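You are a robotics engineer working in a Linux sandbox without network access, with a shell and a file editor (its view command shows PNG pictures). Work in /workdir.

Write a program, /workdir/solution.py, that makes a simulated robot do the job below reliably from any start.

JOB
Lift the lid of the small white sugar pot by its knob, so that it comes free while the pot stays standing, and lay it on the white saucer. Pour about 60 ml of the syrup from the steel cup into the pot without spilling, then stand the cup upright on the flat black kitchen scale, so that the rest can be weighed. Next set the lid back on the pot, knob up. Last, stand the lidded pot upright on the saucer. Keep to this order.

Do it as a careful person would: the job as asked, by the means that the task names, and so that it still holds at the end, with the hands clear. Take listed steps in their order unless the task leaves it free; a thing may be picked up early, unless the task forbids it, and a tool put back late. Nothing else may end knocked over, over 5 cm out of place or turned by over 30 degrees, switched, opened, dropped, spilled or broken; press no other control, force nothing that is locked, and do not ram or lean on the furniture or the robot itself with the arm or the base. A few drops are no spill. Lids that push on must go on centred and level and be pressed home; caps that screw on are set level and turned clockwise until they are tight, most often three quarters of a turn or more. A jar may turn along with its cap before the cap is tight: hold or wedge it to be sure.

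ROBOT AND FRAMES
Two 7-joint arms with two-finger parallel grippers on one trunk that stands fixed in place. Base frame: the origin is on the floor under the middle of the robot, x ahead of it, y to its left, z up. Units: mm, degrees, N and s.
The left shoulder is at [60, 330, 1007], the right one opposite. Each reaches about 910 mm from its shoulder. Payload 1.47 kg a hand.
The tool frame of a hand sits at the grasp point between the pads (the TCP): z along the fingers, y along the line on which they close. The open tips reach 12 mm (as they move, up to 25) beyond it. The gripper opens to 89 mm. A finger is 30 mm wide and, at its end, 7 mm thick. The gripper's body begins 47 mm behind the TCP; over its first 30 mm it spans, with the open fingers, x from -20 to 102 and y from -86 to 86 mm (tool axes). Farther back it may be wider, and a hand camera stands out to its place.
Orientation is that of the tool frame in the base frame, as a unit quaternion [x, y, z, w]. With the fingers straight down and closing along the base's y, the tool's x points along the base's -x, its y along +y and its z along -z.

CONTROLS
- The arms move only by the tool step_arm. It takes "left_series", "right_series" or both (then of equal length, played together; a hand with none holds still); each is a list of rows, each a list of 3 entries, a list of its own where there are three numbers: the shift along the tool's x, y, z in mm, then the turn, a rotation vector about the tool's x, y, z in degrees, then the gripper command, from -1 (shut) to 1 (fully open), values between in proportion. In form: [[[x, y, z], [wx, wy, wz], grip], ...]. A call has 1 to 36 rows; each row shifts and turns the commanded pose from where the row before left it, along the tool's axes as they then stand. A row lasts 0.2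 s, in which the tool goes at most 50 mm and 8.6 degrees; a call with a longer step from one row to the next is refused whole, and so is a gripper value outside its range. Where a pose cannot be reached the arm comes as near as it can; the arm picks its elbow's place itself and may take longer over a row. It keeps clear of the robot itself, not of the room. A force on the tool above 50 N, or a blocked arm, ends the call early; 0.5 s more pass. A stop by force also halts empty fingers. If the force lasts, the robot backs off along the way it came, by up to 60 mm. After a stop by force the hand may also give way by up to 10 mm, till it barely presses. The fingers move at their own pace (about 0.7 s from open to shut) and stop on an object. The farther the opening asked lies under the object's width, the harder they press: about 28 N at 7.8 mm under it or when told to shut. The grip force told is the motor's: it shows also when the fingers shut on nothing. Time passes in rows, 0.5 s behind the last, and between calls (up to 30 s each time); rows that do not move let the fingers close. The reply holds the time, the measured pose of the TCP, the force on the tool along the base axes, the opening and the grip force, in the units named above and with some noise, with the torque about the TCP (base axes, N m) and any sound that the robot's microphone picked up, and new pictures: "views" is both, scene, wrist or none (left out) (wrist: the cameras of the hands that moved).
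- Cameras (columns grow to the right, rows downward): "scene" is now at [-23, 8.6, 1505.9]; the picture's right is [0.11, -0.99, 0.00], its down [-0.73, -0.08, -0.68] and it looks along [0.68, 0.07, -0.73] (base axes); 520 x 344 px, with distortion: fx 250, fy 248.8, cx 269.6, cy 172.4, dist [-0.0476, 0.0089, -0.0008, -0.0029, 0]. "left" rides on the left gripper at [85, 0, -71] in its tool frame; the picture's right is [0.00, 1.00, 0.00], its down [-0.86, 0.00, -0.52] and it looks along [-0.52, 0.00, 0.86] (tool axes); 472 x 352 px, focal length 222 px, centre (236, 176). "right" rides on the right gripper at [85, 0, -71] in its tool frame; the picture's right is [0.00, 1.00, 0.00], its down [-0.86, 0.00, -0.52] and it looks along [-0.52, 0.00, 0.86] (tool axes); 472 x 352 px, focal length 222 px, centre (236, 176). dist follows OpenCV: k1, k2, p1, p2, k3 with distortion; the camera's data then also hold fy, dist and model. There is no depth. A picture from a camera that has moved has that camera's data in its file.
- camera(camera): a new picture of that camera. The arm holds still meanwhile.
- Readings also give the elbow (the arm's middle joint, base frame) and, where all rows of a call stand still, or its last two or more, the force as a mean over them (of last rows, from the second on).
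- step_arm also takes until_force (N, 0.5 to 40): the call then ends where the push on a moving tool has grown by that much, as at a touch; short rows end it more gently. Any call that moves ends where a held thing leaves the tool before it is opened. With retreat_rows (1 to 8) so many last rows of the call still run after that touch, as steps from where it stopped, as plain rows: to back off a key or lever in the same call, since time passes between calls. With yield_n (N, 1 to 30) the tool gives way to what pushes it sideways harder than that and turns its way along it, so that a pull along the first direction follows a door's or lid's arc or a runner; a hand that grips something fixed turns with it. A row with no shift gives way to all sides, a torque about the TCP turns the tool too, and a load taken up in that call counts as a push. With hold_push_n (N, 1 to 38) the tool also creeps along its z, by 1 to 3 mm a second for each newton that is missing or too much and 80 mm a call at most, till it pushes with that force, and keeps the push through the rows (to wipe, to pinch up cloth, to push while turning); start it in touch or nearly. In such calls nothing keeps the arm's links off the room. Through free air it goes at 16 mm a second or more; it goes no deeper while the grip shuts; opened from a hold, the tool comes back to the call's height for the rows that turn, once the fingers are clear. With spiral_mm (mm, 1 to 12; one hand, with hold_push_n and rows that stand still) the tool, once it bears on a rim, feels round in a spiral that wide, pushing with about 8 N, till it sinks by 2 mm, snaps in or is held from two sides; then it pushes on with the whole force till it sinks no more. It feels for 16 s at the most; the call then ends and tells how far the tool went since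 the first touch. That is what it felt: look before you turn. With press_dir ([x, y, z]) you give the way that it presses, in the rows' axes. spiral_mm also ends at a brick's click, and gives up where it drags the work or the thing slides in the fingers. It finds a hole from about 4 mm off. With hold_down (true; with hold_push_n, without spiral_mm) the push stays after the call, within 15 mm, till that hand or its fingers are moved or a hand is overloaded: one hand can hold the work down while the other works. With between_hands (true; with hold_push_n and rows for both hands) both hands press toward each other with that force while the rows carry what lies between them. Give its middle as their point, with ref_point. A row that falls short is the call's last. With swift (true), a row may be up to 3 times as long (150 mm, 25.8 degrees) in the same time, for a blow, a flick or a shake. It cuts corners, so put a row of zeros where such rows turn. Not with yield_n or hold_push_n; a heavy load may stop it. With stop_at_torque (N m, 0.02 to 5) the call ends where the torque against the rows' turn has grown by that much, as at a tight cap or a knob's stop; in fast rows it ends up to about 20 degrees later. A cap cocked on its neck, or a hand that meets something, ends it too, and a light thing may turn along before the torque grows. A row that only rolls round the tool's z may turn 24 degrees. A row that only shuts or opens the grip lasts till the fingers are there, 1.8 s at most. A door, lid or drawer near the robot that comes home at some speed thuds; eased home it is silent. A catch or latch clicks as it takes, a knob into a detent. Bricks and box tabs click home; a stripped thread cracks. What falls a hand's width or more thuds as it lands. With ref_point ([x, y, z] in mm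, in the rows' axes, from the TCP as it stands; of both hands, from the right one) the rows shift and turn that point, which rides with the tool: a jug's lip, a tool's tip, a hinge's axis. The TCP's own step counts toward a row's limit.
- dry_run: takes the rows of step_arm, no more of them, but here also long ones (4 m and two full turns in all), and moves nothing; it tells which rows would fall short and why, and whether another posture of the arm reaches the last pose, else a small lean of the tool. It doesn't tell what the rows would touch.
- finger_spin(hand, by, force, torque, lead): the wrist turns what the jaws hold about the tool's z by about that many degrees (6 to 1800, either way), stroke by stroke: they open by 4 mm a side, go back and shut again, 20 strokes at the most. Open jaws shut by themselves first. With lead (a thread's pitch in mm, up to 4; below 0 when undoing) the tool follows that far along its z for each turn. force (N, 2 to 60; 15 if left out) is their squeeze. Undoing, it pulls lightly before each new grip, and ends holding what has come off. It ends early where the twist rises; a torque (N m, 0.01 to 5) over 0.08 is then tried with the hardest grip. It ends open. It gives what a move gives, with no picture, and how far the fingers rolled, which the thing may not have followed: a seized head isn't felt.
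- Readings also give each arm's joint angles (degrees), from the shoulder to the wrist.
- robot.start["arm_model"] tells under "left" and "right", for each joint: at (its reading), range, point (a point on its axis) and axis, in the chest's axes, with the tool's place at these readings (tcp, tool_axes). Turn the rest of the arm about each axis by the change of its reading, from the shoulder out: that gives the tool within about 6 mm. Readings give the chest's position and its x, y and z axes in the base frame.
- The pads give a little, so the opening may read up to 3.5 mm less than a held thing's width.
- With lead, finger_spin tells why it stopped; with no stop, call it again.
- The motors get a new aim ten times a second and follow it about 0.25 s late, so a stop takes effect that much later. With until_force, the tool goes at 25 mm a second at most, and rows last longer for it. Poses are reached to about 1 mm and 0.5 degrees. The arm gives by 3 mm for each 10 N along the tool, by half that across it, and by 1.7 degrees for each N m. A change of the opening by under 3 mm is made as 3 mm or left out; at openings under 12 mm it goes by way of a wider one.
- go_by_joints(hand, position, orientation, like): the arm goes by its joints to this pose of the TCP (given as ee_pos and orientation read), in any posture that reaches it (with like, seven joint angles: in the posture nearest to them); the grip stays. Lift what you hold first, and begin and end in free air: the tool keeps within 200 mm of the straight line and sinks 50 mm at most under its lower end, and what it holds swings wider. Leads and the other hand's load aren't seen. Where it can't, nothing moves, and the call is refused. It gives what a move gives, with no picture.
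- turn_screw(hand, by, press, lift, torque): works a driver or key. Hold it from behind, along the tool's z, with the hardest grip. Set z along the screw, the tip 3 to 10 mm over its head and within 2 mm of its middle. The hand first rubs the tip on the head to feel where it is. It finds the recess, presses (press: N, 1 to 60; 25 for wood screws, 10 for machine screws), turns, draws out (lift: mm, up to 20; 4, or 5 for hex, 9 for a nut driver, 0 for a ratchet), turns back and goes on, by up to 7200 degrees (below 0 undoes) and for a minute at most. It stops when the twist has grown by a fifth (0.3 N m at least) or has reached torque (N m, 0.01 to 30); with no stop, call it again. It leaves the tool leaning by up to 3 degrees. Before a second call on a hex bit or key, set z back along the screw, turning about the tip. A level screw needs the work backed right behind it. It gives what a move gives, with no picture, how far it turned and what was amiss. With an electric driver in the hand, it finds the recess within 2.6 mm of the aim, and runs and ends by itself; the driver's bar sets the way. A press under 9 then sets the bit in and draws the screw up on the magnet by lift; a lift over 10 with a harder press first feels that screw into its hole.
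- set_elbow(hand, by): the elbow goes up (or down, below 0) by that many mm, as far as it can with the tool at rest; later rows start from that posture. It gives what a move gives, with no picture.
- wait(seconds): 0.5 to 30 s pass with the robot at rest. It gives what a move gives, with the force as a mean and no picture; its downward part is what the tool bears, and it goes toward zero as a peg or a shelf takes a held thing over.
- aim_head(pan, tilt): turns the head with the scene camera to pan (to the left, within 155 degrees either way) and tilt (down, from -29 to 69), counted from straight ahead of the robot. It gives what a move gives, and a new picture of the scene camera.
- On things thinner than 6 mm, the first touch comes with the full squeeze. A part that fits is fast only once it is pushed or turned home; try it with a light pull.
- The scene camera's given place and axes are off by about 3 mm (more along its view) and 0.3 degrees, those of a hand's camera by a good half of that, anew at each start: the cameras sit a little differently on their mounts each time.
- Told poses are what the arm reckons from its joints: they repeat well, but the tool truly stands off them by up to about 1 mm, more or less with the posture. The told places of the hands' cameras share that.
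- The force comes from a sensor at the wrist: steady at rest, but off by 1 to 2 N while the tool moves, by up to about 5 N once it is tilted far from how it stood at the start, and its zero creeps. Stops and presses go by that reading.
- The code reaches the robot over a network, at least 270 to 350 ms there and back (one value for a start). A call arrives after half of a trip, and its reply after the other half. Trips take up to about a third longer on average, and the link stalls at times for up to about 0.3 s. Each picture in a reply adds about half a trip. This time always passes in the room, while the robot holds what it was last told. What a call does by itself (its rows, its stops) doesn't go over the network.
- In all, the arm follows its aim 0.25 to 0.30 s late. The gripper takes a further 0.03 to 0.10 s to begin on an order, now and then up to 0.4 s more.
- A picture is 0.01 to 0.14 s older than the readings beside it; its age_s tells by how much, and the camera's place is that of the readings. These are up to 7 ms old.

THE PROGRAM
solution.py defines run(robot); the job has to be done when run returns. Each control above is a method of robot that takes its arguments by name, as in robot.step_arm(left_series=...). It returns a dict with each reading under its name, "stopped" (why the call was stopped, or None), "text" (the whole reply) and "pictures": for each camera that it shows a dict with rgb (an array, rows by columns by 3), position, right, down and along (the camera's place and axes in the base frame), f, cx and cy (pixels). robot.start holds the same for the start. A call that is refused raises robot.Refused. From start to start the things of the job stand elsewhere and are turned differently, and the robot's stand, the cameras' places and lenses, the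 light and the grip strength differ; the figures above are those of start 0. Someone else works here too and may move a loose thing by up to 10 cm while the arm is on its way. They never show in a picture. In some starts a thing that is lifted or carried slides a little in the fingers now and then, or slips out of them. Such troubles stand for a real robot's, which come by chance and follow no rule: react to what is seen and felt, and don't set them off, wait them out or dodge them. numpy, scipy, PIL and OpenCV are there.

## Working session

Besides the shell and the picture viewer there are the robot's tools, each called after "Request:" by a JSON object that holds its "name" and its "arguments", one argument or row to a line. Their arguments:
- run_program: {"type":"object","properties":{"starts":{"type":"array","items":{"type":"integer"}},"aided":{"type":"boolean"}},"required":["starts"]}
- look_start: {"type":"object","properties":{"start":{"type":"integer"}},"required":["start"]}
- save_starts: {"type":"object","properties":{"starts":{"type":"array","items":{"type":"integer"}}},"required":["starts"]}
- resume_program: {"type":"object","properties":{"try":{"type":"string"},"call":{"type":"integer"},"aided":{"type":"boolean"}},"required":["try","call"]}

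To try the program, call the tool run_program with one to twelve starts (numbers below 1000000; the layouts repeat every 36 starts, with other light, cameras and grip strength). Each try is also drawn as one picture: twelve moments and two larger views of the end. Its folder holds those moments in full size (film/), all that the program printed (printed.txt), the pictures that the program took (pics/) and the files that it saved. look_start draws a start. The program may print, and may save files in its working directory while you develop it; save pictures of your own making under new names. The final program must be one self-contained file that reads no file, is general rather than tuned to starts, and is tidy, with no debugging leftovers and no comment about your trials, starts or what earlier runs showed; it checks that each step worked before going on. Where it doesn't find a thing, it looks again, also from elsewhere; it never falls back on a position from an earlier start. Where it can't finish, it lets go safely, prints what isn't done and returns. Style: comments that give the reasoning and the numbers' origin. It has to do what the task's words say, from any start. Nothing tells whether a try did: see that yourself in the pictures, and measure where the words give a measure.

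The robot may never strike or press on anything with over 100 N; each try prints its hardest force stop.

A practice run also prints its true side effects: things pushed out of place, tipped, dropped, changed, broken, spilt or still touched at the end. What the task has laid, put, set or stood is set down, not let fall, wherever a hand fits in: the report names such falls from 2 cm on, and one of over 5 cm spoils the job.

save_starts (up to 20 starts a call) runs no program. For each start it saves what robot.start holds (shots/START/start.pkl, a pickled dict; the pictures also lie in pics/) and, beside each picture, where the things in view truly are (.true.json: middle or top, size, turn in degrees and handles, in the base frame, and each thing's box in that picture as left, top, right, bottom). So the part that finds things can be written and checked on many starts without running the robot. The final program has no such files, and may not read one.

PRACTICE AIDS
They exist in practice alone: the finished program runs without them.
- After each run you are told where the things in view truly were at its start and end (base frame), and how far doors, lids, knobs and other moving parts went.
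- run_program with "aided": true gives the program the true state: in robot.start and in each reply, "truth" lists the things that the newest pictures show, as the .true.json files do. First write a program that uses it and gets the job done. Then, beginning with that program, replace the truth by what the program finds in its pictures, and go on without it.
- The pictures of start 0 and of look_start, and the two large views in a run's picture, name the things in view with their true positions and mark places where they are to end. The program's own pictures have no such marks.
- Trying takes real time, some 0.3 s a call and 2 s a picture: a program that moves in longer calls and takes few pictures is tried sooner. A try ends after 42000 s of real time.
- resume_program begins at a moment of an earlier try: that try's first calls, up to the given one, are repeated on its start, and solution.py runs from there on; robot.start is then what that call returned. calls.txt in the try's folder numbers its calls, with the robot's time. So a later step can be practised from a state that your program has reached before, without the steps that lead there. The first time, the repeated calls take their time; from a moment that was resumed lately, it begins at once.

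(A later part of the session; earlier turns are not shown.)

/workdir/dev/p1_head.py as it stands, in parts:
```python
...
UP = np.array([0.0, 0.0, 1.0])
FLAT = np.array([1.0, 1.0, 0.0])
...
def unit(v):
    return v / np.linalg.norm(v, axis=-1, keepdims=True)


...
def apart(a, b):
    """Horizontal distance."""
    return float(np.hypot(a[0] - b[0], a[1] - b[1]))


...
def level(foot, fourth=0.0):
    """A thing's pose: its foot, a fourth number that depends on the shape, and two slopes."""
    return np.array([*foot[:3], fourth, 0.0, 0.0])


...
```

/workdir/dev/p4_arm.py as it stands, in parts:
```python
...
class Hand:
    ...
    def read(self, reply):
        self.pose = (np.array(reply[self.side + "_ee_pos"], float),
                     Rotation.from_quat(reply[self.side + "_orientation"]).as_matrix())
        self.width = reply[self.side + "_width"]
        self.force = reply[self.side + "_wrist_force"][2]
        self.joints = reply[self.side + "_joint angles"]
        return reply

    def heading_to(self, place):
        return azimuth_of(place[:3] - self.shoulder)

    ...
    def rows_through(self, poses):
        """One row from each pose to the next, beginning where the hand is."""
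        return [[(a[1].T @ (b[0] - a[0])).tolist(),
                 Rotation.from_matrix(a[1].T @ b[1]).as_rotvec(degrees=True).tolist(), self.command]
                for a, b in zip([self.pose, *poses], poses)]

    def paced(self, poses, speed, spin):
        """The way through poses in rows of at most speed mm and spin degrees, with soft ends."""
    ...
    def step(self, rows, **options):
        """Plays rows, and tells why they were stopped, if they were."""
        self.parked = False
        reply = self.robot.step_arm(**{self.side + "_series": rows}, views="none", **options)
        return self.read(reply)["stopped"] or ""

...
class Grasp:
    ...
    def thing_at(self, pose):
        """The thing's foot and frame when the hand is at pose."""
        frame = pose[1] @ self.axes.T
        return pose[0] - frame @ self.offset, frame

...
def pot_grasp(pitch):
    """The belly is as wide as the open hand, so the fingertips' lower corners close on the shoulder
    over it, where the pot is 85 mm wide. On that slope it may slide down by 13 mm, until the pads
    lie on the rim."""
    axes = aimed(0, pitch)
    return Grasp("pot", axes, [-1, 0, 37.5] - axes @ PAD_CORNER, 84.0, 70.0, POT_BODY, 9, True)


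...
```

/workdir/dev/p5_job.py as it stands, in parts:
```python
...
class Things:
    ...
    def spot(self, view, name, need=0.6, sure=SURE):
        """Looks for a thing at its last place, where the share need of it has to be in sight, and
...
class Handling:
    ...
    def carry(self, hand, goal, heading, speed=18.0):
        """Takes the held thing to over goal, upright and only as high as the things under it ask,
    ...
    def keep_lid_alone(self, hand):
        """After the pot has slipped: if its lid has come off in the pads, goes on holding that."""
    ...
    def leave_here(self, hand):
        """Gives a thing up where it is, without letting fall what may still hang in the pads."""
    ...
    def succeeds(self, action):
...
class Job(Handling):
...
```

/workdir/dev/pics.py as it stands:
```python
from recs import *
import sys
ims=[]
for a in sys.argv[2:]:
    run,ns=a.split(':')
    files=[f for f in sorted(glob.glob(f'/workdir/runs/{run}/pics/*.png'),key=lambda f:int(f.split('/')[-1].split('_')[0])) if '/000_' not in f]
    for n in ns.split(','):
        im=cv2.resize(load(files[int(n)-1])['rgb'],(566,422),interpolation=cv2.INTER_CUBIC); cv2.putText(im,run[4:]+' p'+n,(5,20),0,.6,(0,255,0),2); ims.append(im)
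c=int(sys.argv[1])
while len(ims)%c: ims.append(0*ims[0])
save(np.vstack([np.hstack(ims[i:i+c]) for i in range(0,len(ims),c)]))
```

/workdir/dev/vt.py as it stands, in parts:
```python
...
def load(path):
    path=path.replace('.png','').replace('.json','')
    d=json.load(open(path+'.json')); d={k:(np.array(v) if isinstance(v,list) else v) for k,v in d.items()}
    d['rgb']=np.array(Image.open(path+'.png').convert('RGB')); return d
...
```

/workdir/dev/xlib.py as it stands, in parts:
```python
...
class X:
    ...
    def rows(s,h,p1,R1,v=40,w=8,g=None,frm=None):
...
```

Request:
{"name": "run_program", "arguments": {
  "starts": [224,225,226,227,228,229,230,231,232,233,234,235]
}}

```text
start 224: the program ran to its end; ended at 268 s after 133 calls; force stops 0; side effects: none; picture: runs/027_start224/film.png
truly, at the start (base frame, mm): sugar bowl lid middle [680.0, 289.0, 976.0], turned 0.0 degrees; saucer middle [728.0, 576.0, 910.0], turned -59.0 degrees; steel grounds cup middle [638.0, 118.0, 943.0], turned 107.0 degrees; sugar bowl middle [680.0, 289.0, 932.0], turned 0.0 degrees; kitchen scale pan top [612.0, -81.0, 918.0], turned 90.0 degrees; kitchen scale middle [630.0, -81.0, 909.0], turned 90.0 degrees; kitchen scale tare button middle [716.0, -26.0, 919.0], slid to -0.0 (shut 0.0, open 2.0)
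truly, at the end (base frame, mm): sugar bowl lid middle [729.0, 577.0, 982.0], turned 24.0 degrees; saucer middle [728.0, 576.0, 910.0], turned -59.0 degrees; steel grounds cup middle [613.0, -81.0, 961.0], turned 91.0 degrees; sugar bowl middle [730.0, 578.0, 939.0], turned 24.0 degrees; kitchen scale pan top [612.0, -81.0, 918.0], turned 90.0 degrees
truly, parts that move: kitchen scale tare button slides from 0 (shut) to 2 (open) mm: -0 at the start, -0 to -0 on the way, -0 at the end; top near back drawers near drawer slides from 0 (shut) to 475 (open) mm: 0 at the start, 0 to 0 on the way, 0 at the end; second near back drawers near drawer slides from 0 (shut) to 475 (open) mm: 0 at the start, 0 to 0 on the way, 0 at the end
Done, with about 61 ml poured.

start 225: the program ran to its end; ended at 280 s after 141 calls; force stops 0; side effects: none; picture: runs/027_start225/film.png
truly, at the start (base frame, mm): sugar bowl lid middle [777.0, 50.0, 976.0], turned 0.0 degrees; saucer middle [839.0, 217.0, 910.0], turned -89.0 degrees; steel grounds cup middle [843.0, -49.0, 943.0], turned -9.0 degrees; sugar bowl middle [777.0, 50.0, 932.0], turned 0.0 degrees; kitchen scale pan top [709.0, -320.0, 918.0], turned 90.0 degrees
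truly, at the end (base frame, mm): sugar bowl lid middle [840.0, 217.0, 982.0], turned 13.0 degrees; saucer middle [839.0, 217.0, 910.0], turned -89.0 degrees; steel grounds cup middle [709.0, -320.0, 961.0], turned -44.0 degrees; sugar bowl middle [842.0, 217.0, 939.0], turned 13.0 degrees; kitchen scale pan top [709.0, -320.0, 918.0], turned 90.0 degrees
truly, parts that move: top near back drawers near drawer slides from 0 (shut) to 475 (open) mm: 0 at the start, 0 to 0 on the way, 0 at the end; kitchen scale tare button slides from 0 (shut) to 2 (open) mm: -0 at the start, -0 to -0 on the way, -0 at the end; second near back drawers near drawer slides from 0 (shut) to 475 (open) mm: 0 at the start, 0 to 0 on the way, 0 at the end
Done, with about 60 ml poured.

start 226: the program ran to its end; ended at 315 s after 151 calls; force stops 0; side effects: none; picture: runs/027_start226/film.png
truly, at the start (base frame, mm): sugar bowl lid middle [760.0, 100.0, 976.0], turned 0.0 degrees; saucer middle [775.0, 418.0, 910.0], turned -158.0 degrees; steel grounds cup middle [711.0, -94.0, 943.0], turned 129.0 degrees; sugar bowl middle [760.0, 100.0, 932.0], turned 0.0 degrees; kitchen scale pan top [692.0, -270.0, 918.0], turned 90.0 degrees
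truly, at the end (base frame, mm): sugar bowl lid middle [777.0, 418.0, 982.0], turned 22.0 degrees; saucer middle [775.0, 418.0, 910.0], turned -158.0 degrees; steel grounds cup middle [691.0, -270.0, 961.0], turned 135.0 degrees; sugar bowl middle [778.0, 418.0, 939.0], turned 25.0 degrees; kitchen scale pan top [692.0, -270.0, 918.0], turned 90.0 degrees
truly, parts that move: kitchen scale tare button slides from 0 (shut) to 2 (open) mm: -0 at the start, -0 to -0 on the way, -0 at the end; top near back drawers near drawer slides from 0 (shut) to 475 (open) mm: 0 at the start, 0 to 0 on the way, 0 at the end; second near back drawers near drawer slides from 0 (shut) to 475 (open) mm: 0 at the start, 0 to 0 on the way, 0 at the end
Done, with about 61 ml poured.

start 227: the program ran to its end; ended at 280 s after 139 calls; force stops 0; side effects: none; picture: runs/027_start227/film.png
truly, at the start (base frame, mm): sugar bowl lid middle [680.0, 25.0, 976.0], turned 0.0 degrees; saucer middle [553.0, 254.0, 910.0], turned -174.0 degrees; steel grounds cup middle [685.0, -102.0, 943.0], turned -40.0 degrees; sugar bowl middle [680.0, 25.0, 932.0], turned 0.0 degrees; kitchen scale pan top [612.0, -345.0, 918.0], turned 90.0 degrees
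truly, at the end (base frame, mm): sugar bowl lid middle [553.0, 254.0, 982.0], turned 16.0 degrees; saucer middle [553.0, 254.0, 910.0], turned -174.0 degrees; steel grounds cup middle [611.0, -346.0, 961.0], turned -62.0 degrees; sugar bowl middle [553.0, 254.0, 939.0], turned 17.0 degrees; kitchen scale pan top [612.0, -345.0, 918.0], turned 90.0 degrees; kitchen scale middle [630.0, -345.0, 909.0], turned 90.0 degrees
truly, parts that move: kitchen scale tare button slides from 0 (shut) to 2 (open) mm: -0 at the start, -0 to -0 on the way, -0 at the end; top near back drawers near drawer slides from 0 (shut) to 475 (open) mm: 0 at the start, 0 to 0 on the way, 0 at the end; second near back drawers near drawer slides from 0 (shut) to 475 (open) mm: 0 at the start, 0 to 0 on the way, 0 at the end
Done, with about 62 ml poured.

start 228: the program ran to its end; ended at 410 s after 172 calls; force stops 0; side effects: sugar bowl tipped; picture: runs/027_start228/film.png
truly, at the start (base frame, mm): sugar bowl lid middle [680.0, 34.0, 976.0], turned 0.0 degrees; saucer middle [790.0, 221.0, 910.0], turned -61.0 degrees; steel grounds cup middle [846.0, -97.0, 943.0], turned -1.0 degrees; sugar bowl middle [680.0, 34.0, 932.0], turned 0.0 degrees; kitchen scale pan top [612.0, -336.0, 918.0], turned 90.0 degrees
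truly, at the end (base frame, mm): sugar bowl lid middle [723.0, 191.0, 962.0], turned -2.0 degrees; saucer middle [801.0, 241.0, 910.0], turned -57.0 degrees; steel grounds cup middle [611.0, -337.0, 961.0], turned -24.0 degrees; sugar bowl middle [721.0, 153.0, 941.0], turned 3.0 degrees; kitchen scale pan top [612.0, -336.0, 918.0], turned 90.0 degrees; kitchen scale middle [630.0, -336.0, 909.0], turned 90.0 degrees
truly, parts that move: kitchen scale tare button slides from 0 (shut) to 2 (open) mm: -0 at the start, -0 to -0 on the way, -0 at the end; top near back drawers near drawer slides from 0 (shut) to 475 (open) mm: 0 at the start, 0 to 0 on the way, 0 at the end; second near back drawers near drawer slides from 0 (shut) to 475 (open) mm: 0 at the start, 0 to 0 on the way, 0 at the end
Trouble: the pot slipped out of the fingers
Trouble: the left arm fell short
Trouble: the left arm fell short
Trouble: the left arm fell short
Trouble: the left arm fell short
Not done: standing the pot on the saucer

start 229: the program ran to its end; ended at 236 s after 122 calls; force stops 0; side effects: none; picture: runs/027_start229/film.png
truly, at the start (base frame, mm): sugar bowl lid middle [607.0, 100.0, 976.0], turned 0.0 degrees; saucer middle [609.0, 343.0, 910.0], turned 102.0 degrees; steel grounds cup middle [568.0, -100.0, 943.0], turned -82.0 degrees; sugar bowl middle [607.0, 100.0, 932.0], turned 0.0 degrees; kitchen scale pan top [539.0, -270.0, 918.0], turned 90.0 degrees; kitchen scale middle [557.0, -270.0, 909.0], turned 90.0 degrees; kitchen scale tare button middle [643.0, -215.0, 919.0], slid to -0.0 (shut 0.0, open 2.0)
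truly, at the end (base frame, mm): sugar bowl lid middle [609.0, 343.0, 982.0], turned 23.0 degrees; saucer middle [609.0, 343.0, 910.0], turned 102.0 degrees; steel grounds cup middle [540.0, -270.0, 961.0], turned -78.0 degrees; sugar bowl middle [608.0, 344.0, 939.0], turned 24.0 degrees; kitchen scale pan top [539.0, -270.0, 918.0], turned 90.0 degrees; kitchen scale middle [557.0, -270.0, 909.0], turned 90.0 degrees
truly, parts that move: kitchen scale tare button slides from 0 (shut) to 2 (open) mm: -0 at the start, -0 to -0 on the way, -0 at the end; top near back drawers near drawer slides from 0 (shut) to 475 (open) mm: 0 at the start, 0 to 0 on the way, 0 at the end; second near back drawers near drawer slides from 0 (shut) to 475 (open) mm: 0 at the start, 0 to 0 on the way, 0 at the end
Done, with about 60 ml poured.

start 230: the program ran to its end; ended at 256 s after 124 calls; force stops 0; side effects: none; picture: runs/027_start230/film.png
truly, at the start (base frame, mm): sugar bowl lid middle [680.0, 239.0, 976.0], turned 0.0 degrees; saucer middle [752.0, 460.0, 910.0], turned 174.0 degrees; steel grounds cup middle [521.0, 37.0, 943.0], turned -102.0 degrees; sugar bowl middle [680.0, 239.0, 932.0], turned 0.0 degrees; kitchen scale pan top [612.0, -131.0, 918.0], turned 90.0 degrees; kitchen scale middle [630.0, -131.0, 909.0], turned 90.0 degrees
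truly, at the end (base frame, mm): sugar bowl lid middle [752.0, 460.0, 982.0], turned 19.0 degrees; saucer middle [752.0, 460.0, 910.0], turned 174.0 degrees; steel grounds cup middle [610.0, -131.0, 961.0], turned -109.0 degrees; sugar bowl middle [751.0, 460.0, 939.0], turned 19.0 degrees; kitchen scale pan top [612.0, -131.0, 918.0], turned 90.0 degrees
truly, parts that move: kitchen scale tare button slides from 0 (shut) to 2 (open) mm: -0 at the start, -0 to -0 on the way, -0 at the end; top near back drawers near drawer slides from 0 (shut) to 475 (open) mm: 0 at the start, 0 to 0 on the way, 0 at the end; second near back drawers near drawer slides from 0 (shut) to 475 (open) mm: 0 at the start, 0 to 0 on the way, 0 at the end
Done, with about 61 ml poured.

start 231: the program ran to its end; ended at 264 s after 132 calls; force stops 0; side effects: none; picture: runs/027_start231/film.png
truly, at the start (base frame, mm): sugar bowl lid middle [559.0, 100.0, 976.0], turned 0.0 degrees; saucer middle [491.0, 356.0, 910.0], turned -127.0 degrees; steel grounds cup middle [735.0, -54.0, 943.0], turned 47.0 degrees; sugar bowl middle [559.0, 100.0, 932.0], turned 0.0 degrees; kitchen scale pan top [491.0, -270.0, 918.0], turned 90.0 degrees
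truly, at the end (base frame, mm): sugar bowl lid middle [493.0, 355.0, 982.0], turned 29.0 degrees; saucer middle [491.0, 356.0, 910.0], turned -127.0 degrees; steel grounds cup middle [490.0, -270.0, 961.0], turned 23.0 degrees; sugar bowl middle [493.0, 355.0, 939.0], turned 29.0 degrees; kitchen scale pan top [491.0, -270.0, 918.0], turned 90.0 degrees; kitchen scale middle [509.0, -270.0, 909.0], turned 90.0 degrees
truly, parts that move: kitchen scale tare button slides from 0 (shut) to 2 (open) mm: -0 at the start, -0 to -0 on the way, -0 at the end; top near back drawers near drawer slides from 0 (shut) to 475 (open) mm: 0 at the start, 0 to 0 on the way, 0 at the end; second near back drawers near drawer slides from 0 (shut) to 475 (open) mm: 0 at the start, 0 to 0 on the way, 0 at the end
Done, with about 58 ml poured.

start 232: the program ran to its end; ended at 232 s after 121 calls; force stops 0; side effects: none; picture: runs/027_start232/film.png
truly, at the start (base frame, mm): sugar bowl lid middle [730.0, 198.0, 976.0], turned 0.0 degrees; saucer middle [565.0, 292.0, 910.0], turned -54.0 degrees; steel grounds cup middle [526.0, -3.0, 943.0], turned -145.0 degrees; sugar bowl middle [730.0, 198.0, 932.0], turned 0.0 degrees; kitchen scale pan top [662.0, -172.0, 918.0], turned 90.0 degrees; kitchen scale middle [680.0, -172.0, 909.0], turned 90.0 degrees
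truly, at the end (base frame, mm): sugar bowl lid middle [566.0, 293.0, 982.0], turned 7.0 degrees; saucer middle [565.0, 292.0, 910.0], turned -54.0 degrees; steel grounds cup middle [662.0, -172.0, 961.0], turned -150.0 degrees; sugar bowl middle [565.0, 292.0, 939.0], turned 7.0 degrees; kitchen scale pan top [662.0, -172.0, 918.0], turned 90.0 degrees
truly, parts that move: kitchen scale tare button slides from 0 (shut) to 2 (open) mm: -0 at the start, -0 to -0 on the way, -0 at the end; top near back drawers near drawer slides from 0 (shut) to 475 (open) mm: 0 at the start, 0 to 0 on the way, 0 at the end; second near back drawers near drawer slides from 0 (shut) to 475 (open) mm: 0 at the start, 0 to 0 on the way, 0 at the end
Done, with about 57 ml poured.

start 233: the program ran to its end; ended at 240 s after 120 calls; force stops 0; side effects: none; picture: runs/027_start233/film.png
truly, at the start (base frame, mm): sugar bowl lid middle [599.0, 50.0, 976.0], turned 0.0 degrees; saucer middle [615.0, 325.0, 910.0], turned 7.0 degrees; steel grounds cup middle [511.0, -151.0, 943.0], turned 30.0 degrees; sugar bowl middle [599.0, 50.0, 932.0], turned 0.0 degrees; kitchen scale pan top [531.0, -320.0, 918.0], turned 90.0 degrees
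truly, at the end (base frame, mm): sugar bowl lid middle [616.0, 325.0, 982.0], turned 26.0 degrees; saucer middle [615.0, 325.0, 910.0], turned 7.0 degrees; steel grounds cup middle [533.0, -320.0, 961.0], turned 23.0 degrees; sugar bowl middle [615.0, 324.0, 939.0], turned 27.0 degrees; kitchen scale pan top [531.0, -320.0, 918.0], turned 90.0 degrees; kitchen scale middle [549.0, -320.0, 909.0], turned 90.0 degrees
truly, parts that move: kitchen scale tare button slides from 0 (shut) to 2 (open) mm: -0 at the start, -0 to -0 on the way, -0 at the end; top near back drawers near drawer slides from 0 (shut) to 475 (open) mm: 0 at the start, 0 to 0 on the way, 0 at the end; second near back drawers near drawer slides from 0 (shut) to 475 (open) mm: 0 at the start, 0 to 0 on the way, 0 at the end
Done, with about 63 ml poured.

start 234: the program ran to its end; ended at 243 s after 119 calls; force stops 0; side effects: none; picture: runs/027_start234/film.png
truly, at the start (base frame, mm): sugar bowl lid middle [680.0, 262.0, 976.0], turned 0.0 degrees; saucer middle [670.0, 430.0, 910.0], turned -165.0 degrees; steel grounds cup middle [655.0, 58.0, 943.0], turned -141.0 degrees; sugar bowl middle [680.0, 262.0, 932.0], turned 0.0 degrees; kitchen scale pan top [612.0, -108.0, 918.0], turned 90.0 degrees; kitchen scale middle [630.0, -108.0, 909.0], turned 90.0 degrees; kitchen scale tare button middle [716.0, -53.0, 919.0], slid to -0.0 (shut 0.0, open 2.0)
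truly, at the end (base frame, mm): sugar bowl lid middle [671.0, 430.0, 982.0], turned 20.0 degrees; saucer middle [670.0, 430.0, 910.0], turned -165.0 degrees; steel grounds cup middle [613.0, -108.0, 961.0], turned -124.0 degrees; sugar bowl middle [670.0, 430.0, 939.0], turned 16.0 degrees; kitchen scale pan top [612.0, -108.0, 918.0], turned 90.0 degrees
truly, parts that move: kitchen scale tare button slides from 0 (shut) to 2 (open) mm: -0 at the start, -0 to -0 on the way, -0 at the end; top near back drawers near drawer slides from 0 (shut) to 475 (open) mm: 0 at the start, 0 to 0 on the way, 0 at the end; second near back drawers near drawer slides from 0 (shut) to 475 (open) mm: 0 at the start, 0 to 0 on the way, 0 at the end
Done, with about 59 ml poured.

start 235: the program ran to its end; ended at 259 s after 127 calls; force stops 0; side effects: none; picture: runs/027_start235/film.png
truly, at the start (base frame, mm): sugar bowl lid middle [730.0, 165.0, 976.0], turned 0.0 degrees; saucer middle [521.0, 343.0, 910.0], turned -99.0 degrees; steel grounds cup middle [908.0, -128.0, 943.0], turned -48.0 degrees; sugar bowl middle [730.0, 165.0, 932.0], turned 0.0 degrees; kitchen scale pan top [662.0, -205.0, 918.0], turned 90.0 degrees; kitchen scale middle [680.0, -205.0, 909.0], turned 90.0 degrees
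truly, at the end (base frame, mm): sugar bowl lid middle [521.0, 344.0, 982.0], turned 17.0 degrees; saucer middle [521.0, 343.0, 910.0], turned -99.0 degrees; steel grounds cup middle [661.0, -206.0, 961.0], turned -51.0 degrees; sugar bowl middle [520.0, 343.0, 939.0], turned 16.0 degrees; kitchen scale pan top [662.0, -205.0, 918.0], turned 90.0 degrees
truly, parts that move: kitchen scale tare button slides from 0 (shut) to 2 (open) mm: -0 at the start, -0 to -0 on the way, -0 at the end; top near back drawers near drawer slides from 0 (shut) to 475 (open) mm: 0 at the start, 0 to 0 on the way, 0 at the end; second near back drawers near drawer slides from 0 (shut) to 475 (open) mm: 0 at the start, 0 to 0 on the way, 0 at the end
Done, with about 59 ml poured.
```

```bash
cd /workdir/dev; cp ../solution.py solution_v27.py; sed -n '108,172p' ../runs/027_start228/calls.txt | tr '\n' ';'; ls ../runs/027_start228/pics/*.png | wc -l; ls ../runs/027_start228/pics/*.png | tail -16 | xargs -n1 basename | tr '\n' ' '; N=$(ls ../runs/027_start228/pics/*.png | grep -v /000_ | wc -l); echo $N; python3 pics.py 3 027_start228:$(seq -s, $((N-11)) $((N-3)))
```

```text
108 211.4 s camera;109 212.1 s dry_run;110 214.6 s step_arm;111 214.9 s camera;112 217.6 s step_arm;113 217.9 s camera;114 221.1 s step_arm;115 221.4 s camera;116 223.5 s step_arm;117 225.4 s step_arm;118 227.2 s step_arm;119 229.1 s step_arm;120 231.1 s step_arm;121 232.4 s step_arm;122 234.6 s step_arm;123 235.9 s step_arm;124 238.4 s step_arm;125 240.3 s step_arm;126 242.4 s step_arm;127 244.5 s step_arm;128 245.9 s step_arm;129 246.3 s camera;130 255.6 s step_arm;131 255.9 s camera;132 265.8 s step_arm;133 266.1 s camera;134 275.8 s step_arm;135 276.1 s camera;136 284.2 s step_arm;137 284.6 s camera;138 295.1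 s step_arm;139 295.6 s dry_run;140 296.0 s dry_run;141 299.6 s step_arm;142 299.9 s camera;143 307.2 s dry_run;144 309.3 s step_arm;145 309.8 s camera;146 319.6 s step_arm;147 319.9 s camera;148 330.5 s step_arm;149 330.9 s camera;150 340.5 s step_arm;151 340.9 s dry_run;152 343.9 s step_arm;153 344.2 s camera;154 353.9 s step_arm;155 354.3 s camera;156 363.9 s step_arm;157 364.3 s camera;158 370.8 s dry_run;159 374.1 s step_arm;160 378.8 s step_arm;161 379.3 s dry_run;162 379.7 s dry_run;163 385.2 s step_arm;164 389.7 s step_arm;165 390.1 s dry_run;166 390.5 s dry_run;167 395.5 s step_arm;168 400.0 s step_arm;169 400.5 s dry_run;170 400.9 s dry_run;171 405.7 s step_arm;172 410.3 s step_arm;50
133_left.png 136_left.png 139_left.png 141_left.png 157_left.png 160_left.png 162_left.png 165_left.png 167_left.png 173_left.png 176_left.png 179_left.png 181_left.png 186_left.png 188_left.png 191_left.png 47
```

View /tmp/a.png

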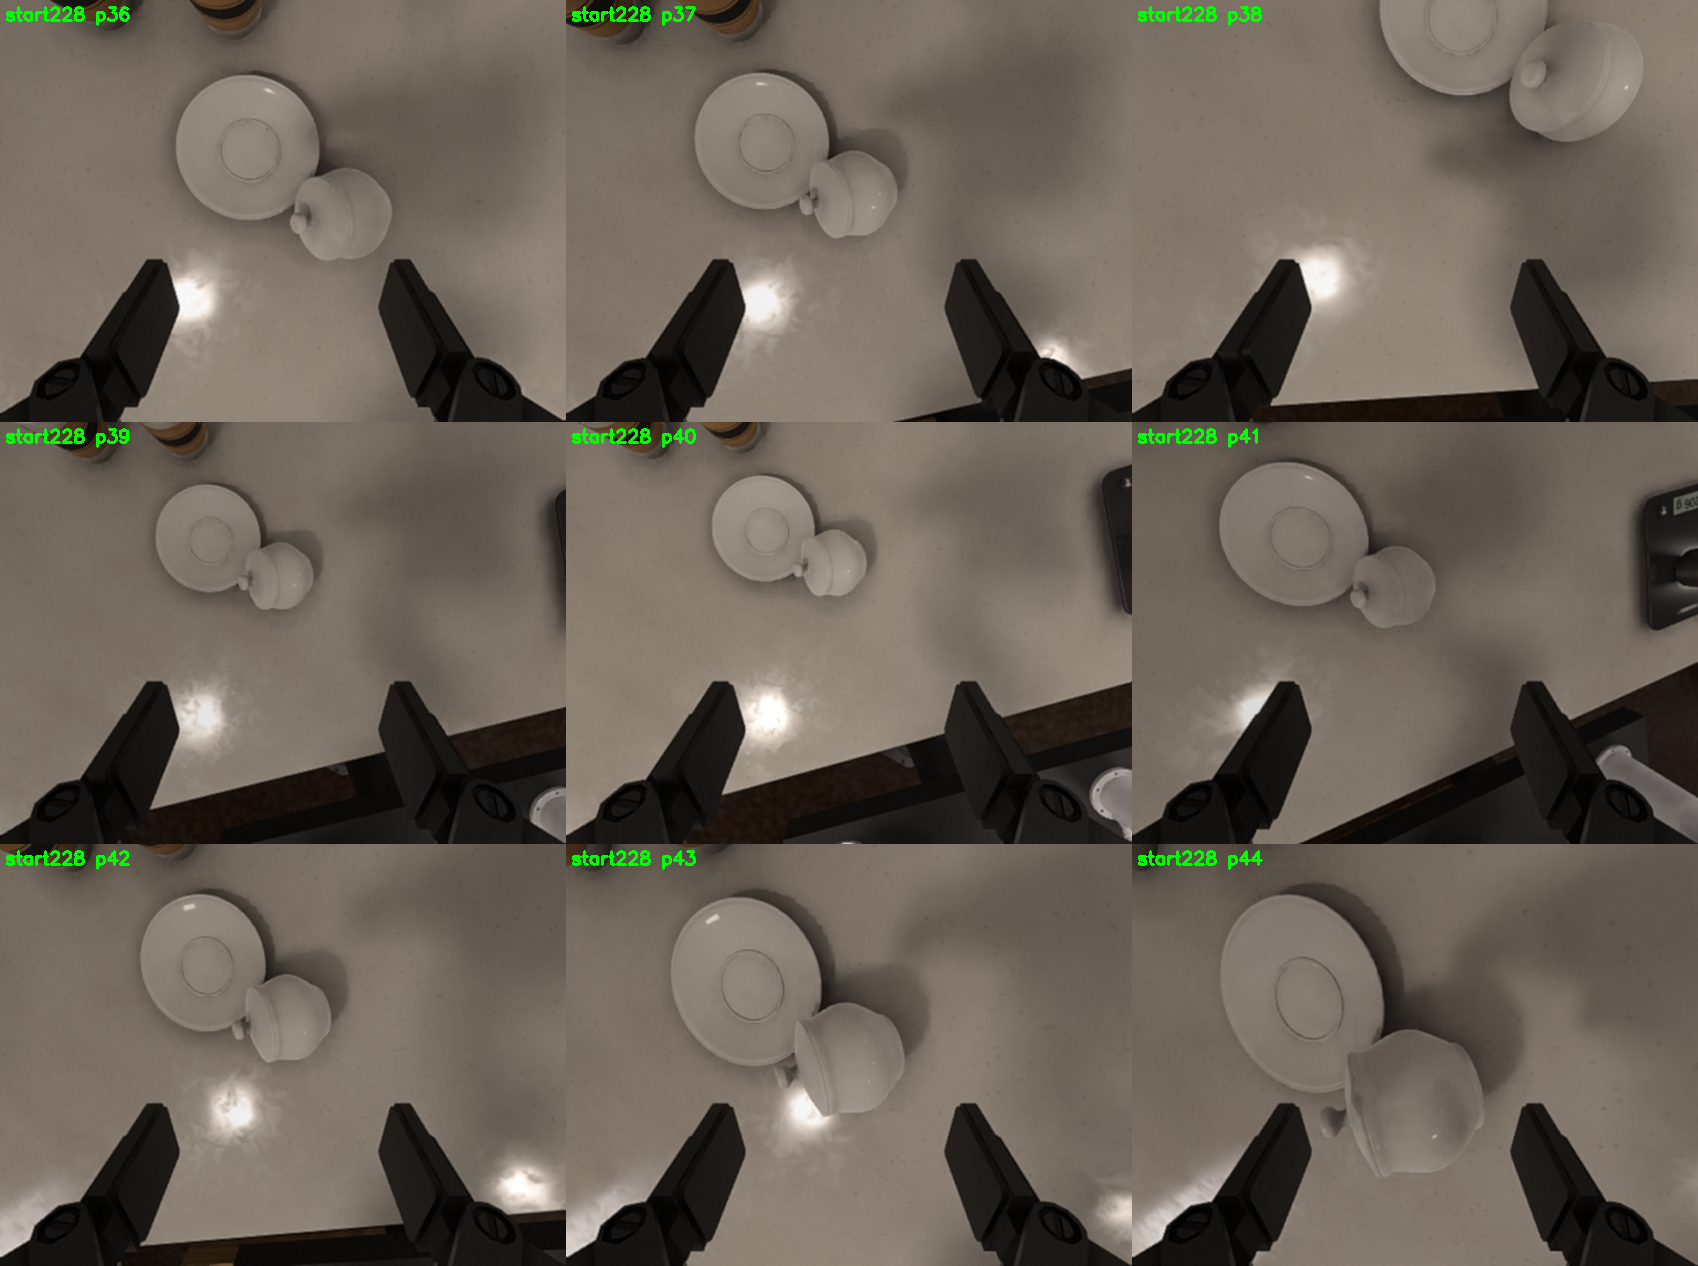

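```bash
cd /workdir; cat > solution.py <<'E'
def run(robot):
    s = robot.start
    print(s['t'], s['left_ee_pos'], s['left_width'], s['left_wrist_force'], s.get('stopped'))
    r = robot.camera(camera='left')
    for t in r['truth']:
        if 'sugar' in t['name'] or 'saucer' in t['name']: print(t['name'], t['centre'], t['foot_top_z'], t['tilt'])
    print(r['left_ee_pos'], r['left_width'], r['left_wrist_force'])
E
```

```text
(no output)
```

Request:
{"name": "resume_program", "arguments": {
  "try": "027_start228",
  "call": 121,
  "aided": true
}}

```text
start 228: the program crashed; ended at 233 s after 1 calls; force stops 0; side effects: sugar bowl is still touched; picture: runs/028_start228/film.png
truly, at the start (base frame, mm): sugar bowl lid middle [680.0, 34.0, 976.0], turned 0.0 degrees; saucer middle [790.0, 221.0, 910.0], turned -61.0 degrees; steel grounds cup middle [846.0, -97.0, 943.0], turned -1.0 degrees; sugar bowl middle [680.0, 34.0, 932.0], turned 0.0 degrees; kitchen scale pan top [612.0, -336.0, 918.0], turned 90.0 degrees
truly, at the end (base frame, mm): sugar bowl lid middle [722.0, 108.0, 1016.0], turned 13.0 degrees; saucer middle [790.0, 221.0, 910.0], turned -61.0 degrees; steel grounds cup middle [611.0, -337.0, 961.0], turned -24.0 degrees; sugar bowl middle [723.0, 108.0, 973.0], turned 17.0 degrees; kitchen scale pan top [612.0, -336.0, 918.0], turned 90.0 degrees; paper cup middle [950.0, 234.0, 956.0], turned 0.0 degrees; top near back drawers near drawer middle [692.0, -98.0, 778.0], slid to 0.0 (shut 0.0, open 475.0); kitchen scale tare button middle [716.0, -281.0, 919.0], slid to -0.0 (shut 0.0, open 2.0); second near back drawers near drawer middle [692.0, -98.0, 635.0], slid to 0.0 (shut 0.0, open 475.0); kitchen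 scale middle [630.0, -336.0, 909.0], turned 90.0 degrees
truly, parts that move: top near back drawers near drawer slides from 0 (shut) to 475 (open) mm: 0 at the start, 0 to 0 on the way, 0 at the end; second near back drawers near drawer slides from 0 (shut) to 475 (open) mm: 0 at the start, 0 to 0 on the way, 0 at the end; kitchen scale tare button slides from 0 (shut) to 2 (open) mm: -0 at the start, -0 to -0 on the way, -0 at the end
232.4 [728.7, 107.9, 996.6] 85.3 [-0.7, -0.1, -4.0] None
sugar bowl lid [722.0, 108.0, 1017.0] [998.0, 1035.0] 0
saucer [790.0, 221.0, 910.0] [900.0, 920.0] 0
sugar bowl [723.0, 108.0, 973.0] [940.0, 1006.0] 0
Traceback (most recent call last):
  File "solution.py", line 7, in run
    print(r['left_ee_pos'], r['left_width'], r['left_wrist_force'])
          ~^^^^^^^^^^^^^^^
KeyError: 'left_ee_pos'
```

Request:
{"name": "resume_program", "arguments": {
  "try": "027_start228",
  "call": 122,
  "aided": true
}}

```text
start 228: the program crashed; ended at 235 s after 1 calls; force stops 0; side effects: sugar bowl tipped; picture: runs/029_start228/film.png
truly, at the start (base frame, mm): sugar bowl lid middle [680.0, 34.0, 976.0], turned 0.0 degrees; saucer middle [790.0, 221.0, 910.0], turned -61.0 degrees; steel grounds cup middle [846.0, -97.0, 943.0], turned -1.0 degrees; sugar bowl middle [680.0, 34.0, 932.0], turned 0.0 degrees; kitchen scale pan top [612.0, -336.0, 918.0], turned 90.0 degrees
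truly, at the end (base frame, mm): sugar bowl lid middle [723.0, 191.0, 962.0], turned -2.0 degrees; saucer middle [801.0, 241.0, 910.0], turned -57.0 degrees; steel grounds cup middle [611.0, -337.0, 961.0], turned -24.0 degrees; sugar bowl middle [721.0, 153.0, 941.0], turned 3.0 degrees; kitchen scale pan top [612.0, -336.0, 918.0], turned 90.0 degrees; paper cup middle [950.0, 234.0, 956.0], turned 0.0 degrees; paper cup middle [980.0, 364.0, 956.0], turned 40.0 degrees; top near back drawers near drawer middle [692.0, -98.0, 778.0], slid to 0.0 (shut 0.0, open 475.0); kitchen scale middle [630.0, -336.0, 909.0], turned 90.0 degrees
truly, parts that move: top near back drawers near drawer slides from 0 (shut) to 475 (open) mm: 0 at the start, 0 to 0 on the way, 0 at the end; kitchen scale tare button slides from 0 (shut) to 2 (open) mm: -0 at the start, -0 to -0 on the way, -0 at the end; second near back drawers near drawer slides from 0 (shut) to 475 (open) mm: 0 at the start, 0 to 0 on the way, 0 at the end
234.6 [768.8, 211.3, 996.0] 0.0 [-0.5, 0.1, -0.7] stopped in row 5 (left hand): the held thing left the tool; the commanded pose is now the measured one
sugar bowl lid [725.0, 191.0, 962.0] [918.0, 1006.0] 60
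saucer [801.0, 241.0, 910.0] [900.0, 920.0] 0
sugar bowl [722.0, 153.0, 941.0] [878.0, 1003.0] 60
Traceback (most recent call last):
  File "solution.py", line 7, in run
    print(r['left_ee_pos'], r['left_width'], r['left_wrist_force'])
          ~^^^^^^^^^^^^^^^
KeyError: 'left_ee_pos'
```

Request:
{"name": "resume_program", "arguments": {
  "try": "027_start228",
  "call": 123,
  "aided": true
}}

```text
start 228: the program crashed; ended at 237 s after 1 calls; force stops 0; side effects: sugar bowl tipped; picture: runs/030_start228/film.png
truly, at the start (base frame, mm): sugar bowl lid middle [680.0, 34.0, 976.0], turned 0.0 degrees; saucer middle [790.0, 221.0, 910.0], turned -61.0 degrees; steel grounds cup middle [846.0, -97.0, 943.0], turned -1.0 degrees; sugar bowl middle [680.0, 34.0, 932.0], turned 0.0 degrees; kitchen scale pan top [612.0, -336.0, 918.0], turned 90.0 degrees
truly, at the end (base frame, mm): sugar bowl lid middle [723.0, 191.0, 962.0], turned -2.0 degrees; saucer middle [801.0, 241.0, 910.0], turned -57.0 degrees; steel grounds cup middle [611.0, -337.0, 961.0], turned -24.0 degrees; sugar bowl middle [721.0, 153.0, 941.0], turned 3.0 degrees; kitchen scale pan top [612.0, -336.0, 918.0], turned 90.0 degrees; paper cup middle [950.0, 234.0, 956.0], turned 0.0 degrees; paper cup middle [980.0, 364.0, 956.0], turned 40.0 degrees; top near back drawers near drawer middle [692.0, -98.0, 778.0], slid to 0.0 (shut 0.0, open 475.0); kitchen scale middle [630.0, -336.0, 909.0], turned 90.0 degrees
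truly, parts that move: top near back drawers near drawer slides from 0 (shut) to 475 (open) mm: 0 at the start, 0 to 0 on the way, 0 at the end; kitchen scale tare button slides from 0 (shut) to 2 (open) mm: -0 at the start, -0 to -0 on the way, -0 at the end; second near back drawers near drawer slides from 0 (shut) to 475 (open) mm: 0 at the start, 0 to 0 on the way, 0 at the end
235.9 [768.8, 211.2, 996.0] 0.0 [-0.7, 0.0, -0.6] None
sugar bowl lid [723.0, 191.0, 962.0] [918.0, 1005.0] 60
saucer [801.0, 241.0, 910.0] [900.0, 920.0] 0
sugar bowl [721.0, 153.0, 941.0] [879.0, 1002.0] 60
Traceback (most recent call last):
  File "solution.py", line 7, in run
    print(r['left_ee_pos'], r['left_width'], r['left_wrist_force'])
          ~^^^^^^^^^^^^^^^
KeyError: 'left_ee_pos'
```

```bash
cd /workdir; for d in runs/01[2-6]_* runs/02[123]_*; do if grep -q "TROUBLE the pot slipped" $d/dev.log 2>/dev/null; then echo "== $d"; grep -E "take (left|right) pot|TROUBLE the pot slipped|MOVED" $d/dev.log | cut -c1-110 | head -5; c0=$(grep -m1 -E "take (left|right) pot" $d/dev.log | sed 's/.* c\([0-9]*\) p.*/\1/'); c1=$(grep -m1 "TROUBLE the pot slipped" $d/dev.log | sed 's/.* c\([0-9]*\) p.*/\1/'); awk -F'[c ]' -v a=$c0 -v b=$c1 '$2>=a && $2<=b' $d/q.log 2>/dev/null| sed 's/q \[[^]]*\]//' | head -12; grep -m1 "spot saucer" $d/dev.log | cut -c1-70; fi; done; ls runs | grep -E "start(44|47|58|63|70)$" | tr '\n' ' '; sed -n '105,130p' runs/026_start213/calls.txt | tr '\n' ';'
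```

```text
== runs/012_start44
188s c95 p31 MOVED lid [729.0, 576.0, 924.0] [696.0, 488.0, 930.0] tilt 26
245s c128 p41 take left pot w 86.0 gf 28.2 pitch 25 spare 174 q [-3.7, 15.4, 8.1, 109.2, -3.8, 30.2, 2.7] moun
247s c129 p41 TROUBLE the pot slipped out of the fingers
299s c153 p42 MOVED pot [680.0, 289.0, 932.0] [665.0, 554.0, 1031.0] tilt 13
299s c153 p42 MOVED saucer [728.0, 576.0, 910.0] [700.0, 578.0, 910.0] tilt 0
30s c11 p4 spot saucer off 1.9 [728.9 575.1 900.   -0.1] sc 0.90 seen 
== runs/015_start44
210s c109 p34 take left pot w 85.6 gf 27.7 pitch 25 spare 172 q [39.1, 17.9, -38.1, 108.1, 19.3, 33.5, -12.8] 
212s c110 p34 TROUBLE the pot slipped out of the fingers
333s c173 p50 MOVED pot [680.0, 312.0, 932.0] [682.0, 308.0, 932.0] tilt 0
333s c173 p50 MOVED lid [682.0, 309.0, 981.0] [683.0, 305.0, 981.0] tilt 10
345s c181 p53 MOVED pot [682.0, 308.0, 932.0] [683.0, 303.0, 932.0] tilt 0
c109 l [685, 288, 965]  w 85.6 F [0.2, -0.5, -3.8]
c110 l [685, 309, 977]  w 78.0 F [0.5, -0.4, 0.2]
28s c11 p4 spot saucer off 1.3 [729.5 574.9 900.   -0.1] sc 0.89 seen 
== runs/015_start58
328s c173 p48 take left pot w 83.5 gf 27.7 pitch 25 spare 208 q [18.6, 7.4, 10.0, 117.6, -3.2, 30.1, 2.1] moun
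358s c194 p49 TROUBLE the pot slipped out of the fingers
410s c224 p57 take left pot w 82.3 gf 27.3 pitch 29 spare 274 q [12.6, -4.3, 4.9, 132.8, 1.5, 23.0, -0.8] moun
c173 l [578, 52, 967]  w 83.5 F [0.1, -0.2, -3.4]
c174 l [574, 75, 976]  w 83.5 F [-0.1, -0.6, -3.3]
c175 l [568, 115, 976]  w 83.5 F [0.2, -0.4, -2.9]
c176 l [562, 155, 976]  w 83.5 F [-0.2, -0.2, -2.8]
c177 l [557, 192, 982]  w 83.5 F [-0.2, -0.4, -3.2]
c178 l [550, 227, 996]  w 83.5 F [0.0, -0.4, -3.3]
c179 l [544, 266, 996]  w 83.5 F [0.4, -0.4, -3.1]
c180 l [538, 306, 996]  w 83.5 F [-0.2, -0.5, -2.9]
c181 l [536, 325, 996]  w 83.5 F [0.3, -0.3, -2.8]
c183 l [552, 324, 993]  w 78.0 F [-0.2, 0.2, -3.0]
c184 l [577, 324, 993]  w 78.0 F [0.0, -0.2, -3.0]
c185 l [589, 323, 994]  w 78.0 F [0.4, -0.4, -3.1]
28s c11 p4 spot saucer off 3.6 [586.5 324.  900.    1.4] sc 0.93 seen 
== runs/016_start63
219s c111 p35 take left pot w 84.9 gf 27.4 pitch 25 spare 143 q [9.0, 19.8, 9.5, 100.7, -6.1, 35.0, 3.8] mount
228s c117 p35 TROUBLE the pot slipped out of the fingers
228s c118 p36 MOVED saucer [648.0, 431.0, 910.0] [651.0, 429.0, 919.0] tilt 17
247s c126 p37 MOVED saucer [651.0, 429.0, 919.0] [651.0, 433.0, 910.0] tilt 0
269s c139 p42 MOVED lid [671.0, 174.0, 918.0] [610.0, 115.0, 918.0] tilt 0
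c111 l [685, 133, 967]  w 84.9 F [-0.1, 0.5, -2.7]
c112 l [681, 156, 976]  w 84.9 F [-0.6, 0.2, -3.1]
c113 l [674, 195, 976]  w 84.9 F [-0.4, 0.5, -2.8]
c114 l [667, 234, 976]  w 84.9 F [-0.2, 0.3, -2.9]
c115 l [659, 274, 976]  w 84.9 F [-0.6, 0.5, -3.7]
c116 l [655, 307, 993]  w 84.9 F [-0.1, 0.4, -3.6]
c117 l [647, 344, 996]  w 76.5 F [0.0, 0.4, 0.1]
31s c11 p4 spot saucer off 0.5 [647.4 430.2 900.   -0.2] sc 0.97 seen 
== runs/021_start70
210s c111 p35 take left pot w 85.6 gf 27.7 pitch 25 spare 455 q [-1.0, -63.4, -25.5, 167.5, -34.3, 51.5, 25.5]
214s c113 p35 TROUBLE the pot slipped out of the fingers
226s c121 p36 MOVED pot [320.0, 461.0, 932.0] [270.0, 500.0, 932.0] tilt 0
226s c121 p36 MOVED lid [320.0, 461.0, 976.0] [270.0, 499.0, 976.0] tilt 0
257s c135 p40 take left pot w 84.3 gf 27.2 pitch 29 spare 486 q [-11.7, -78.3, -26.6, 173.0, -39.5, 58.0, 28.5
c111 l [326, 465, 965]  w 85.6 F [0.4, 0.1, -3.1]
c112 l [304, 481, 975]  w 85.6 F [0.4, 0.0, -3.1]
c113 l [273, 504, 976]  w 76.9 F [0.5, -0.5, 2.8]
29s c11 p4 spot saucer off 3.5 [138.  596.3 900.    0. ] sc 0.94 seen 
008_start44 012_start44 013_start44 014_start44 014_start47 015_start44 015_start47 015_start58 016_start44 016_start47 016_start58 016_start63 017_start63 018_start63 019_start63 020_start63 021_start70 105 215.4 s step_arm;106 215.8 s camera;107 216.5 s dry_run;108 218.8 s step_arm;109 219.2 s camera;110 221.8 s step_arm;111 222.2 s camera;112 225.3 s step_arm;113 225.7 s camera;114 228.6 s step_arm;115 230.3 s step_arm;116 232.8 s step_arm;117 234.2 s wait;118 235.5 s wait;119 236.8 s step_arm;120 238.5 s step_arm;121 240.0 s step_arm;122 242.2 s step_arm;123 244.2 s step_arm;124 245.3 s step_arm;125 245.7 s camera;126 249.4 s step_arm;127 250.0 s dry_run;128 253.1 s step_arm;129 253.4 s camera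;130 254.2 s dry_run;
```

```bash
cd /workdir; python3 - <<'E'
import re,glob
out=[]
for d in sorted(glob.glob('runs/01[4-6]_*')+glob.glob('runs/02[123]_*')):
    try: t=open(d+'/dev.log').read()
    except: continue
    for m in re.finditer(r'take \w+ pot w (\S+).*\n(?:.*spot.*\n)*.*find_held_lid shift \[(.*?)\] sc (\S+) foot \[(.*?)\] w \[(\S+)\].*?(?:T\[\d+, \d+, (\d+)\]t(\d+))?\n.*lower pot over (\S+).* w (\S+)',t):
        out.append((float(m[2].split()[2]),float(m[1]),float(m[5]),float(m[8]) if m[8]!='None' else 99,float(m[9])))
out.sort(); print(len(out)); print(out[:12]); print(out[-6:])
import numpy as np; a=np.array(out); print(np.percentile(a[:,3]-a[:,0]*0,[0,10,50,90,100]))
E
cat dev/mkresume.py; grep -n "take left pot" -B3 -A4 runs/023_start84/dev.log | cut -c1-150; awk -F'[c ]' '$2>=120' runs/023_start84/q.log | sed 's/q \[[^]]*\]//'
```

```text
58
[(-10.1, 79.9, 79.9, 1.6, 79.9), (-6.9, 84.3, 81.5, 4.5, 81.2), (-5.8, 86.0, 83.2, 1.5, 83.2), (-5.4, 84.8, 82.4, 1.3, 82.4), (-4.0, 84.6, 83.1, 0.6, 83.1), (-2.4, 84.0, 84.0, -1.2, 84.0), (-2.1, 84.8, 84.8, -1.0, 84.8), (-2.1, 85.3, 84.4, 2.0, 84.1), (-1.9, 84.4, 84.4, -0.9, 84.4), (-1.9, 84.7, 84.7, -0.6, 84.7), (-1.6, 82.3, 82.3, 6.2, 81.9), (-1.4, 84.7, 84.7, 0.0, 84.7)]
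[(1.1, 85.2, 85.2, 2.4, 84.9), (1.4, 84.9, 84.9, 2.7, 84.9), (2.2, 85.2, 85.2, 3.5, 85.2), (2.2, 85.3, 85.3, 3.8, 85.3), (3.2, 83.5, 83.5, 21.5, 78.0), (3.5, 84.8, 84.8, 4.7, 84.8)]
[-1.2   0.17  1.15  4.56 99.  ]
# usage: mkresume.py run pic side heldname  -> appends a work() override to the dev build
import sys,pickle,numpy as np
run,pic,side,held=sys.argv[1],int(sys.argv[2]),sys.argv[3],sys.argv[4]
R=pickle.load(open(f'/workdir/runs/{run}/rec.pkl','rb')); r=[r for r in R if r['pic']==pic][0]
st=pickle.load(open('/workdir/shots/0/start.pkl','rb'))
poses={k:v.tolist() for k,v in r['poses'].items()}
mounts={x['side']:x['mount'].tolist() for x in R}
open('/workdir/solution.py','a').write(f'''
_hi = Hand.__init__
def _hinit(s, robot, side):
    robot.start.setdefault("arm_model", {st['arm_model']!r}); _hi(s, robot, side)
    s.mount_error = np.array({mounts!r}[side]); s.mount_views = [0] * 4
Hand.__init__ = _hinit
def _work(s):
    s.things.poses = {{k: np.array(v) for k, v in {poses!r}.items()}}
    h = s.hands[{int(side=='right')}]; s.hands[{int(side!='right')}].parked = True; h.command = -1.0
    if "{held}" == "pot":
        h.grasp = pot_grasp({round(np.degrees(np.arccos(-r['pose'][1][2,2])))}); h.tare = 0.2; h.slipped = True
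        s.taken_from = s.things.poses.pop("pot")[:3]
        s.succeeds(lambda: s.free_hand(h)); s.succeeds(h.park)
    else:
        h.command = 1.0; s.things.shapes["pot"] = OPEN_POT; s.things.fallen = {{"pot", "lid"}}; s.things.poses["pot"] = level([642.6, 344.1, 900])
        s.look_at(h, "pot"); s.look_at(h, "lid"); h.park()
    print(s.attempt(s.pot_to_saucer))
    for h in s.hands: s.succeeds(h.park)
Job.work = _work
''')
57-242s c121 p36 spot pot off 0.1 [681.1  32.9 900.    0. ] sc 0.75 seen 1.00 T[680, 34, 900]t0 err 1.6
58-246s c123 p37 spot pot off 0.2 [680.9  33.  900.    0. ] sc 0.65 seen 0.60 T[680, 34, 900]t0 err 1.4
59-249s c124 p37 grip w 84.8 z 956.6
60:250s c125 p37 take left pot w 84.8 gf 24.8 pitch 25 spare 107 q [16.0, 27.5, 11.7, 89.8, -8.2, 38.7, 5.0] mount [-1.2 -0.5  1.3]
61-259s c131 p38 spot saucer off 0.8 [789.8 220.6 900.    0. ] sc 0.98 seen 0.56 T[790, 221, 900]t0 err 0.5
62-259s c131 p38 find_held_lid shift [-0.5 -0.2 -0.6] sc 0.81 foot [770.3 222.8 997.7] w [84.8] T[770, 223, 998]t0
63-268s c133 p38 lower pot over 0.7 dxy [ 0.  -0.4] F [0.1, 0.0, -2.1] w 84.8
64-273s c137 p39 spot saucer off 0.8 [790.4 220.1 900.    0. ] sc 0.96 seen 1.00 T[790, 221, 900]t0 err 1.0
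c120 l [673, 37, 981]  w 88.8 F [0.3, 0.1, -0.8]
c122 l [684, 31, 956]  w 88.8 F [0.3, 0.0, -0.8]
c124 l [684, 31, 957]  w 84.8 F [-0.3, 2.0, 1.6]
c125 l [684, 30, 966]  w 84.8 F [-0.1, -0.4, -4.2]
c126 l [700, 59, 976]  w 84.8 F [0.1, 0.0, -4.2]
c127 l [722, 97, 993]  w 84.8 F [0.4, 0.2, -3.3]
c128 l [729, 109, 997]  w 84.8 F [-0.2, -0.2, -4.1]
c129 l [769, 212, 998]  w 84.8 F [0.0, 0.3, -3.9]
c130 l [774, 223, 997]  w 84.8 F [0.0, -0.1, -3.9]
c132 l [794, 220, 997]  w 84.8 F [-0.3, 0.1, -3.8]
c133 l [794, 220, 963]  w 84.8 F [0.1, 0.0, -2.1]
c134 l [794, 220, 963]  w 88.8 F [0.5, 0.2, -0.8]
c135 l [784, 222, 986]  w 88.8 F [0.2, -0.1, -0.6]
c136 l [744, 228, 1072]  w 88.8 F [0.0, -0.3, -0.2]
c138 l [423, 498, 1251]  w 88.8 F [0.0, 0.6, 0.2]
```

```bash
cd /workdir/dev; cat > slipexp.py <<'E'
# emulates a slip (fingers opened for one row) while crossing the saucer's edge; usage: slipexp.py speed sag d end
import sys,pickle,subprocess
speed,sag,d,end=map(float,sys.argv[1:5])
st=pickle.load(open('/workdir/shots/0/start.pkl','rb'))
src=''.join(open(f).read() for f in ('p1_head.py','p2_see.py','p3_cup.py','p4_arm.py','p5_job.py'))
open('/workdir/solution.py','w').write(src+f'''
def run(robot):
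    robot.start.setdefault("arm_model", {st['arm_model']!r})
    j = Job(robot); h = j.hands[0]; h.command = -1.0; h.tare = -0.5
    S = np.array([790, 221, 900.]); j.things.poses = {{"saucer": level(S)}}
    g = h.grasp = pot_grasp(25); g.sag = {sag}
    away = unit((g.thing_at(h.pose)[0] - S) * FLAT); hd = h.heading_to(S)
    j.carry(h, S + 130 * away, hd, 11)
    got = []; mv = h.move; h.move = lambda p, *a, **k: got.extend(p)
    j.carry(h, S + {end} * away + 5 * UP, hd, 11); h.move = mv
    way = h.paced(got, {speed}, 4); rows = h.rows_through(way)
    k = min(range(len(way)), key=lambda i: abs(apart(g.thing_at(way[i])[0], S) - {d}))
    rows[min(k + 1, len(rows) - 1)][2] = 1.0
    h.step(rows + [[[0,0,0],[0,0,0],-1]] * 2)
    print("slip at", round(apart(g.thing_at(way[k])[0], S)), "z", round(g.thing_at(way[k])[0][2]), "w", h.width, "F", h.force)
    h.slipped = True
    j.succeeds(lambda: j.keep_lid_alone(h))
    if h.slipped: j.succeeds(lambda: j.leave_here(h))
    T = {{t["name"]: t for t in robot.camera(camera="left")["truth"]}}
    print("held", h.grasp and h.grasp.name, [(n, round(apart(T[n]["centre"], S)), T[n]["centre"][2], "tilt", T[n]["tilt"]) for n in ("sugar bowl", "sugar bowl lid", "saucer") if n in T])
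''')
E
python3 slipexp.py 11 0 112 50
```

```text
(no output)
```

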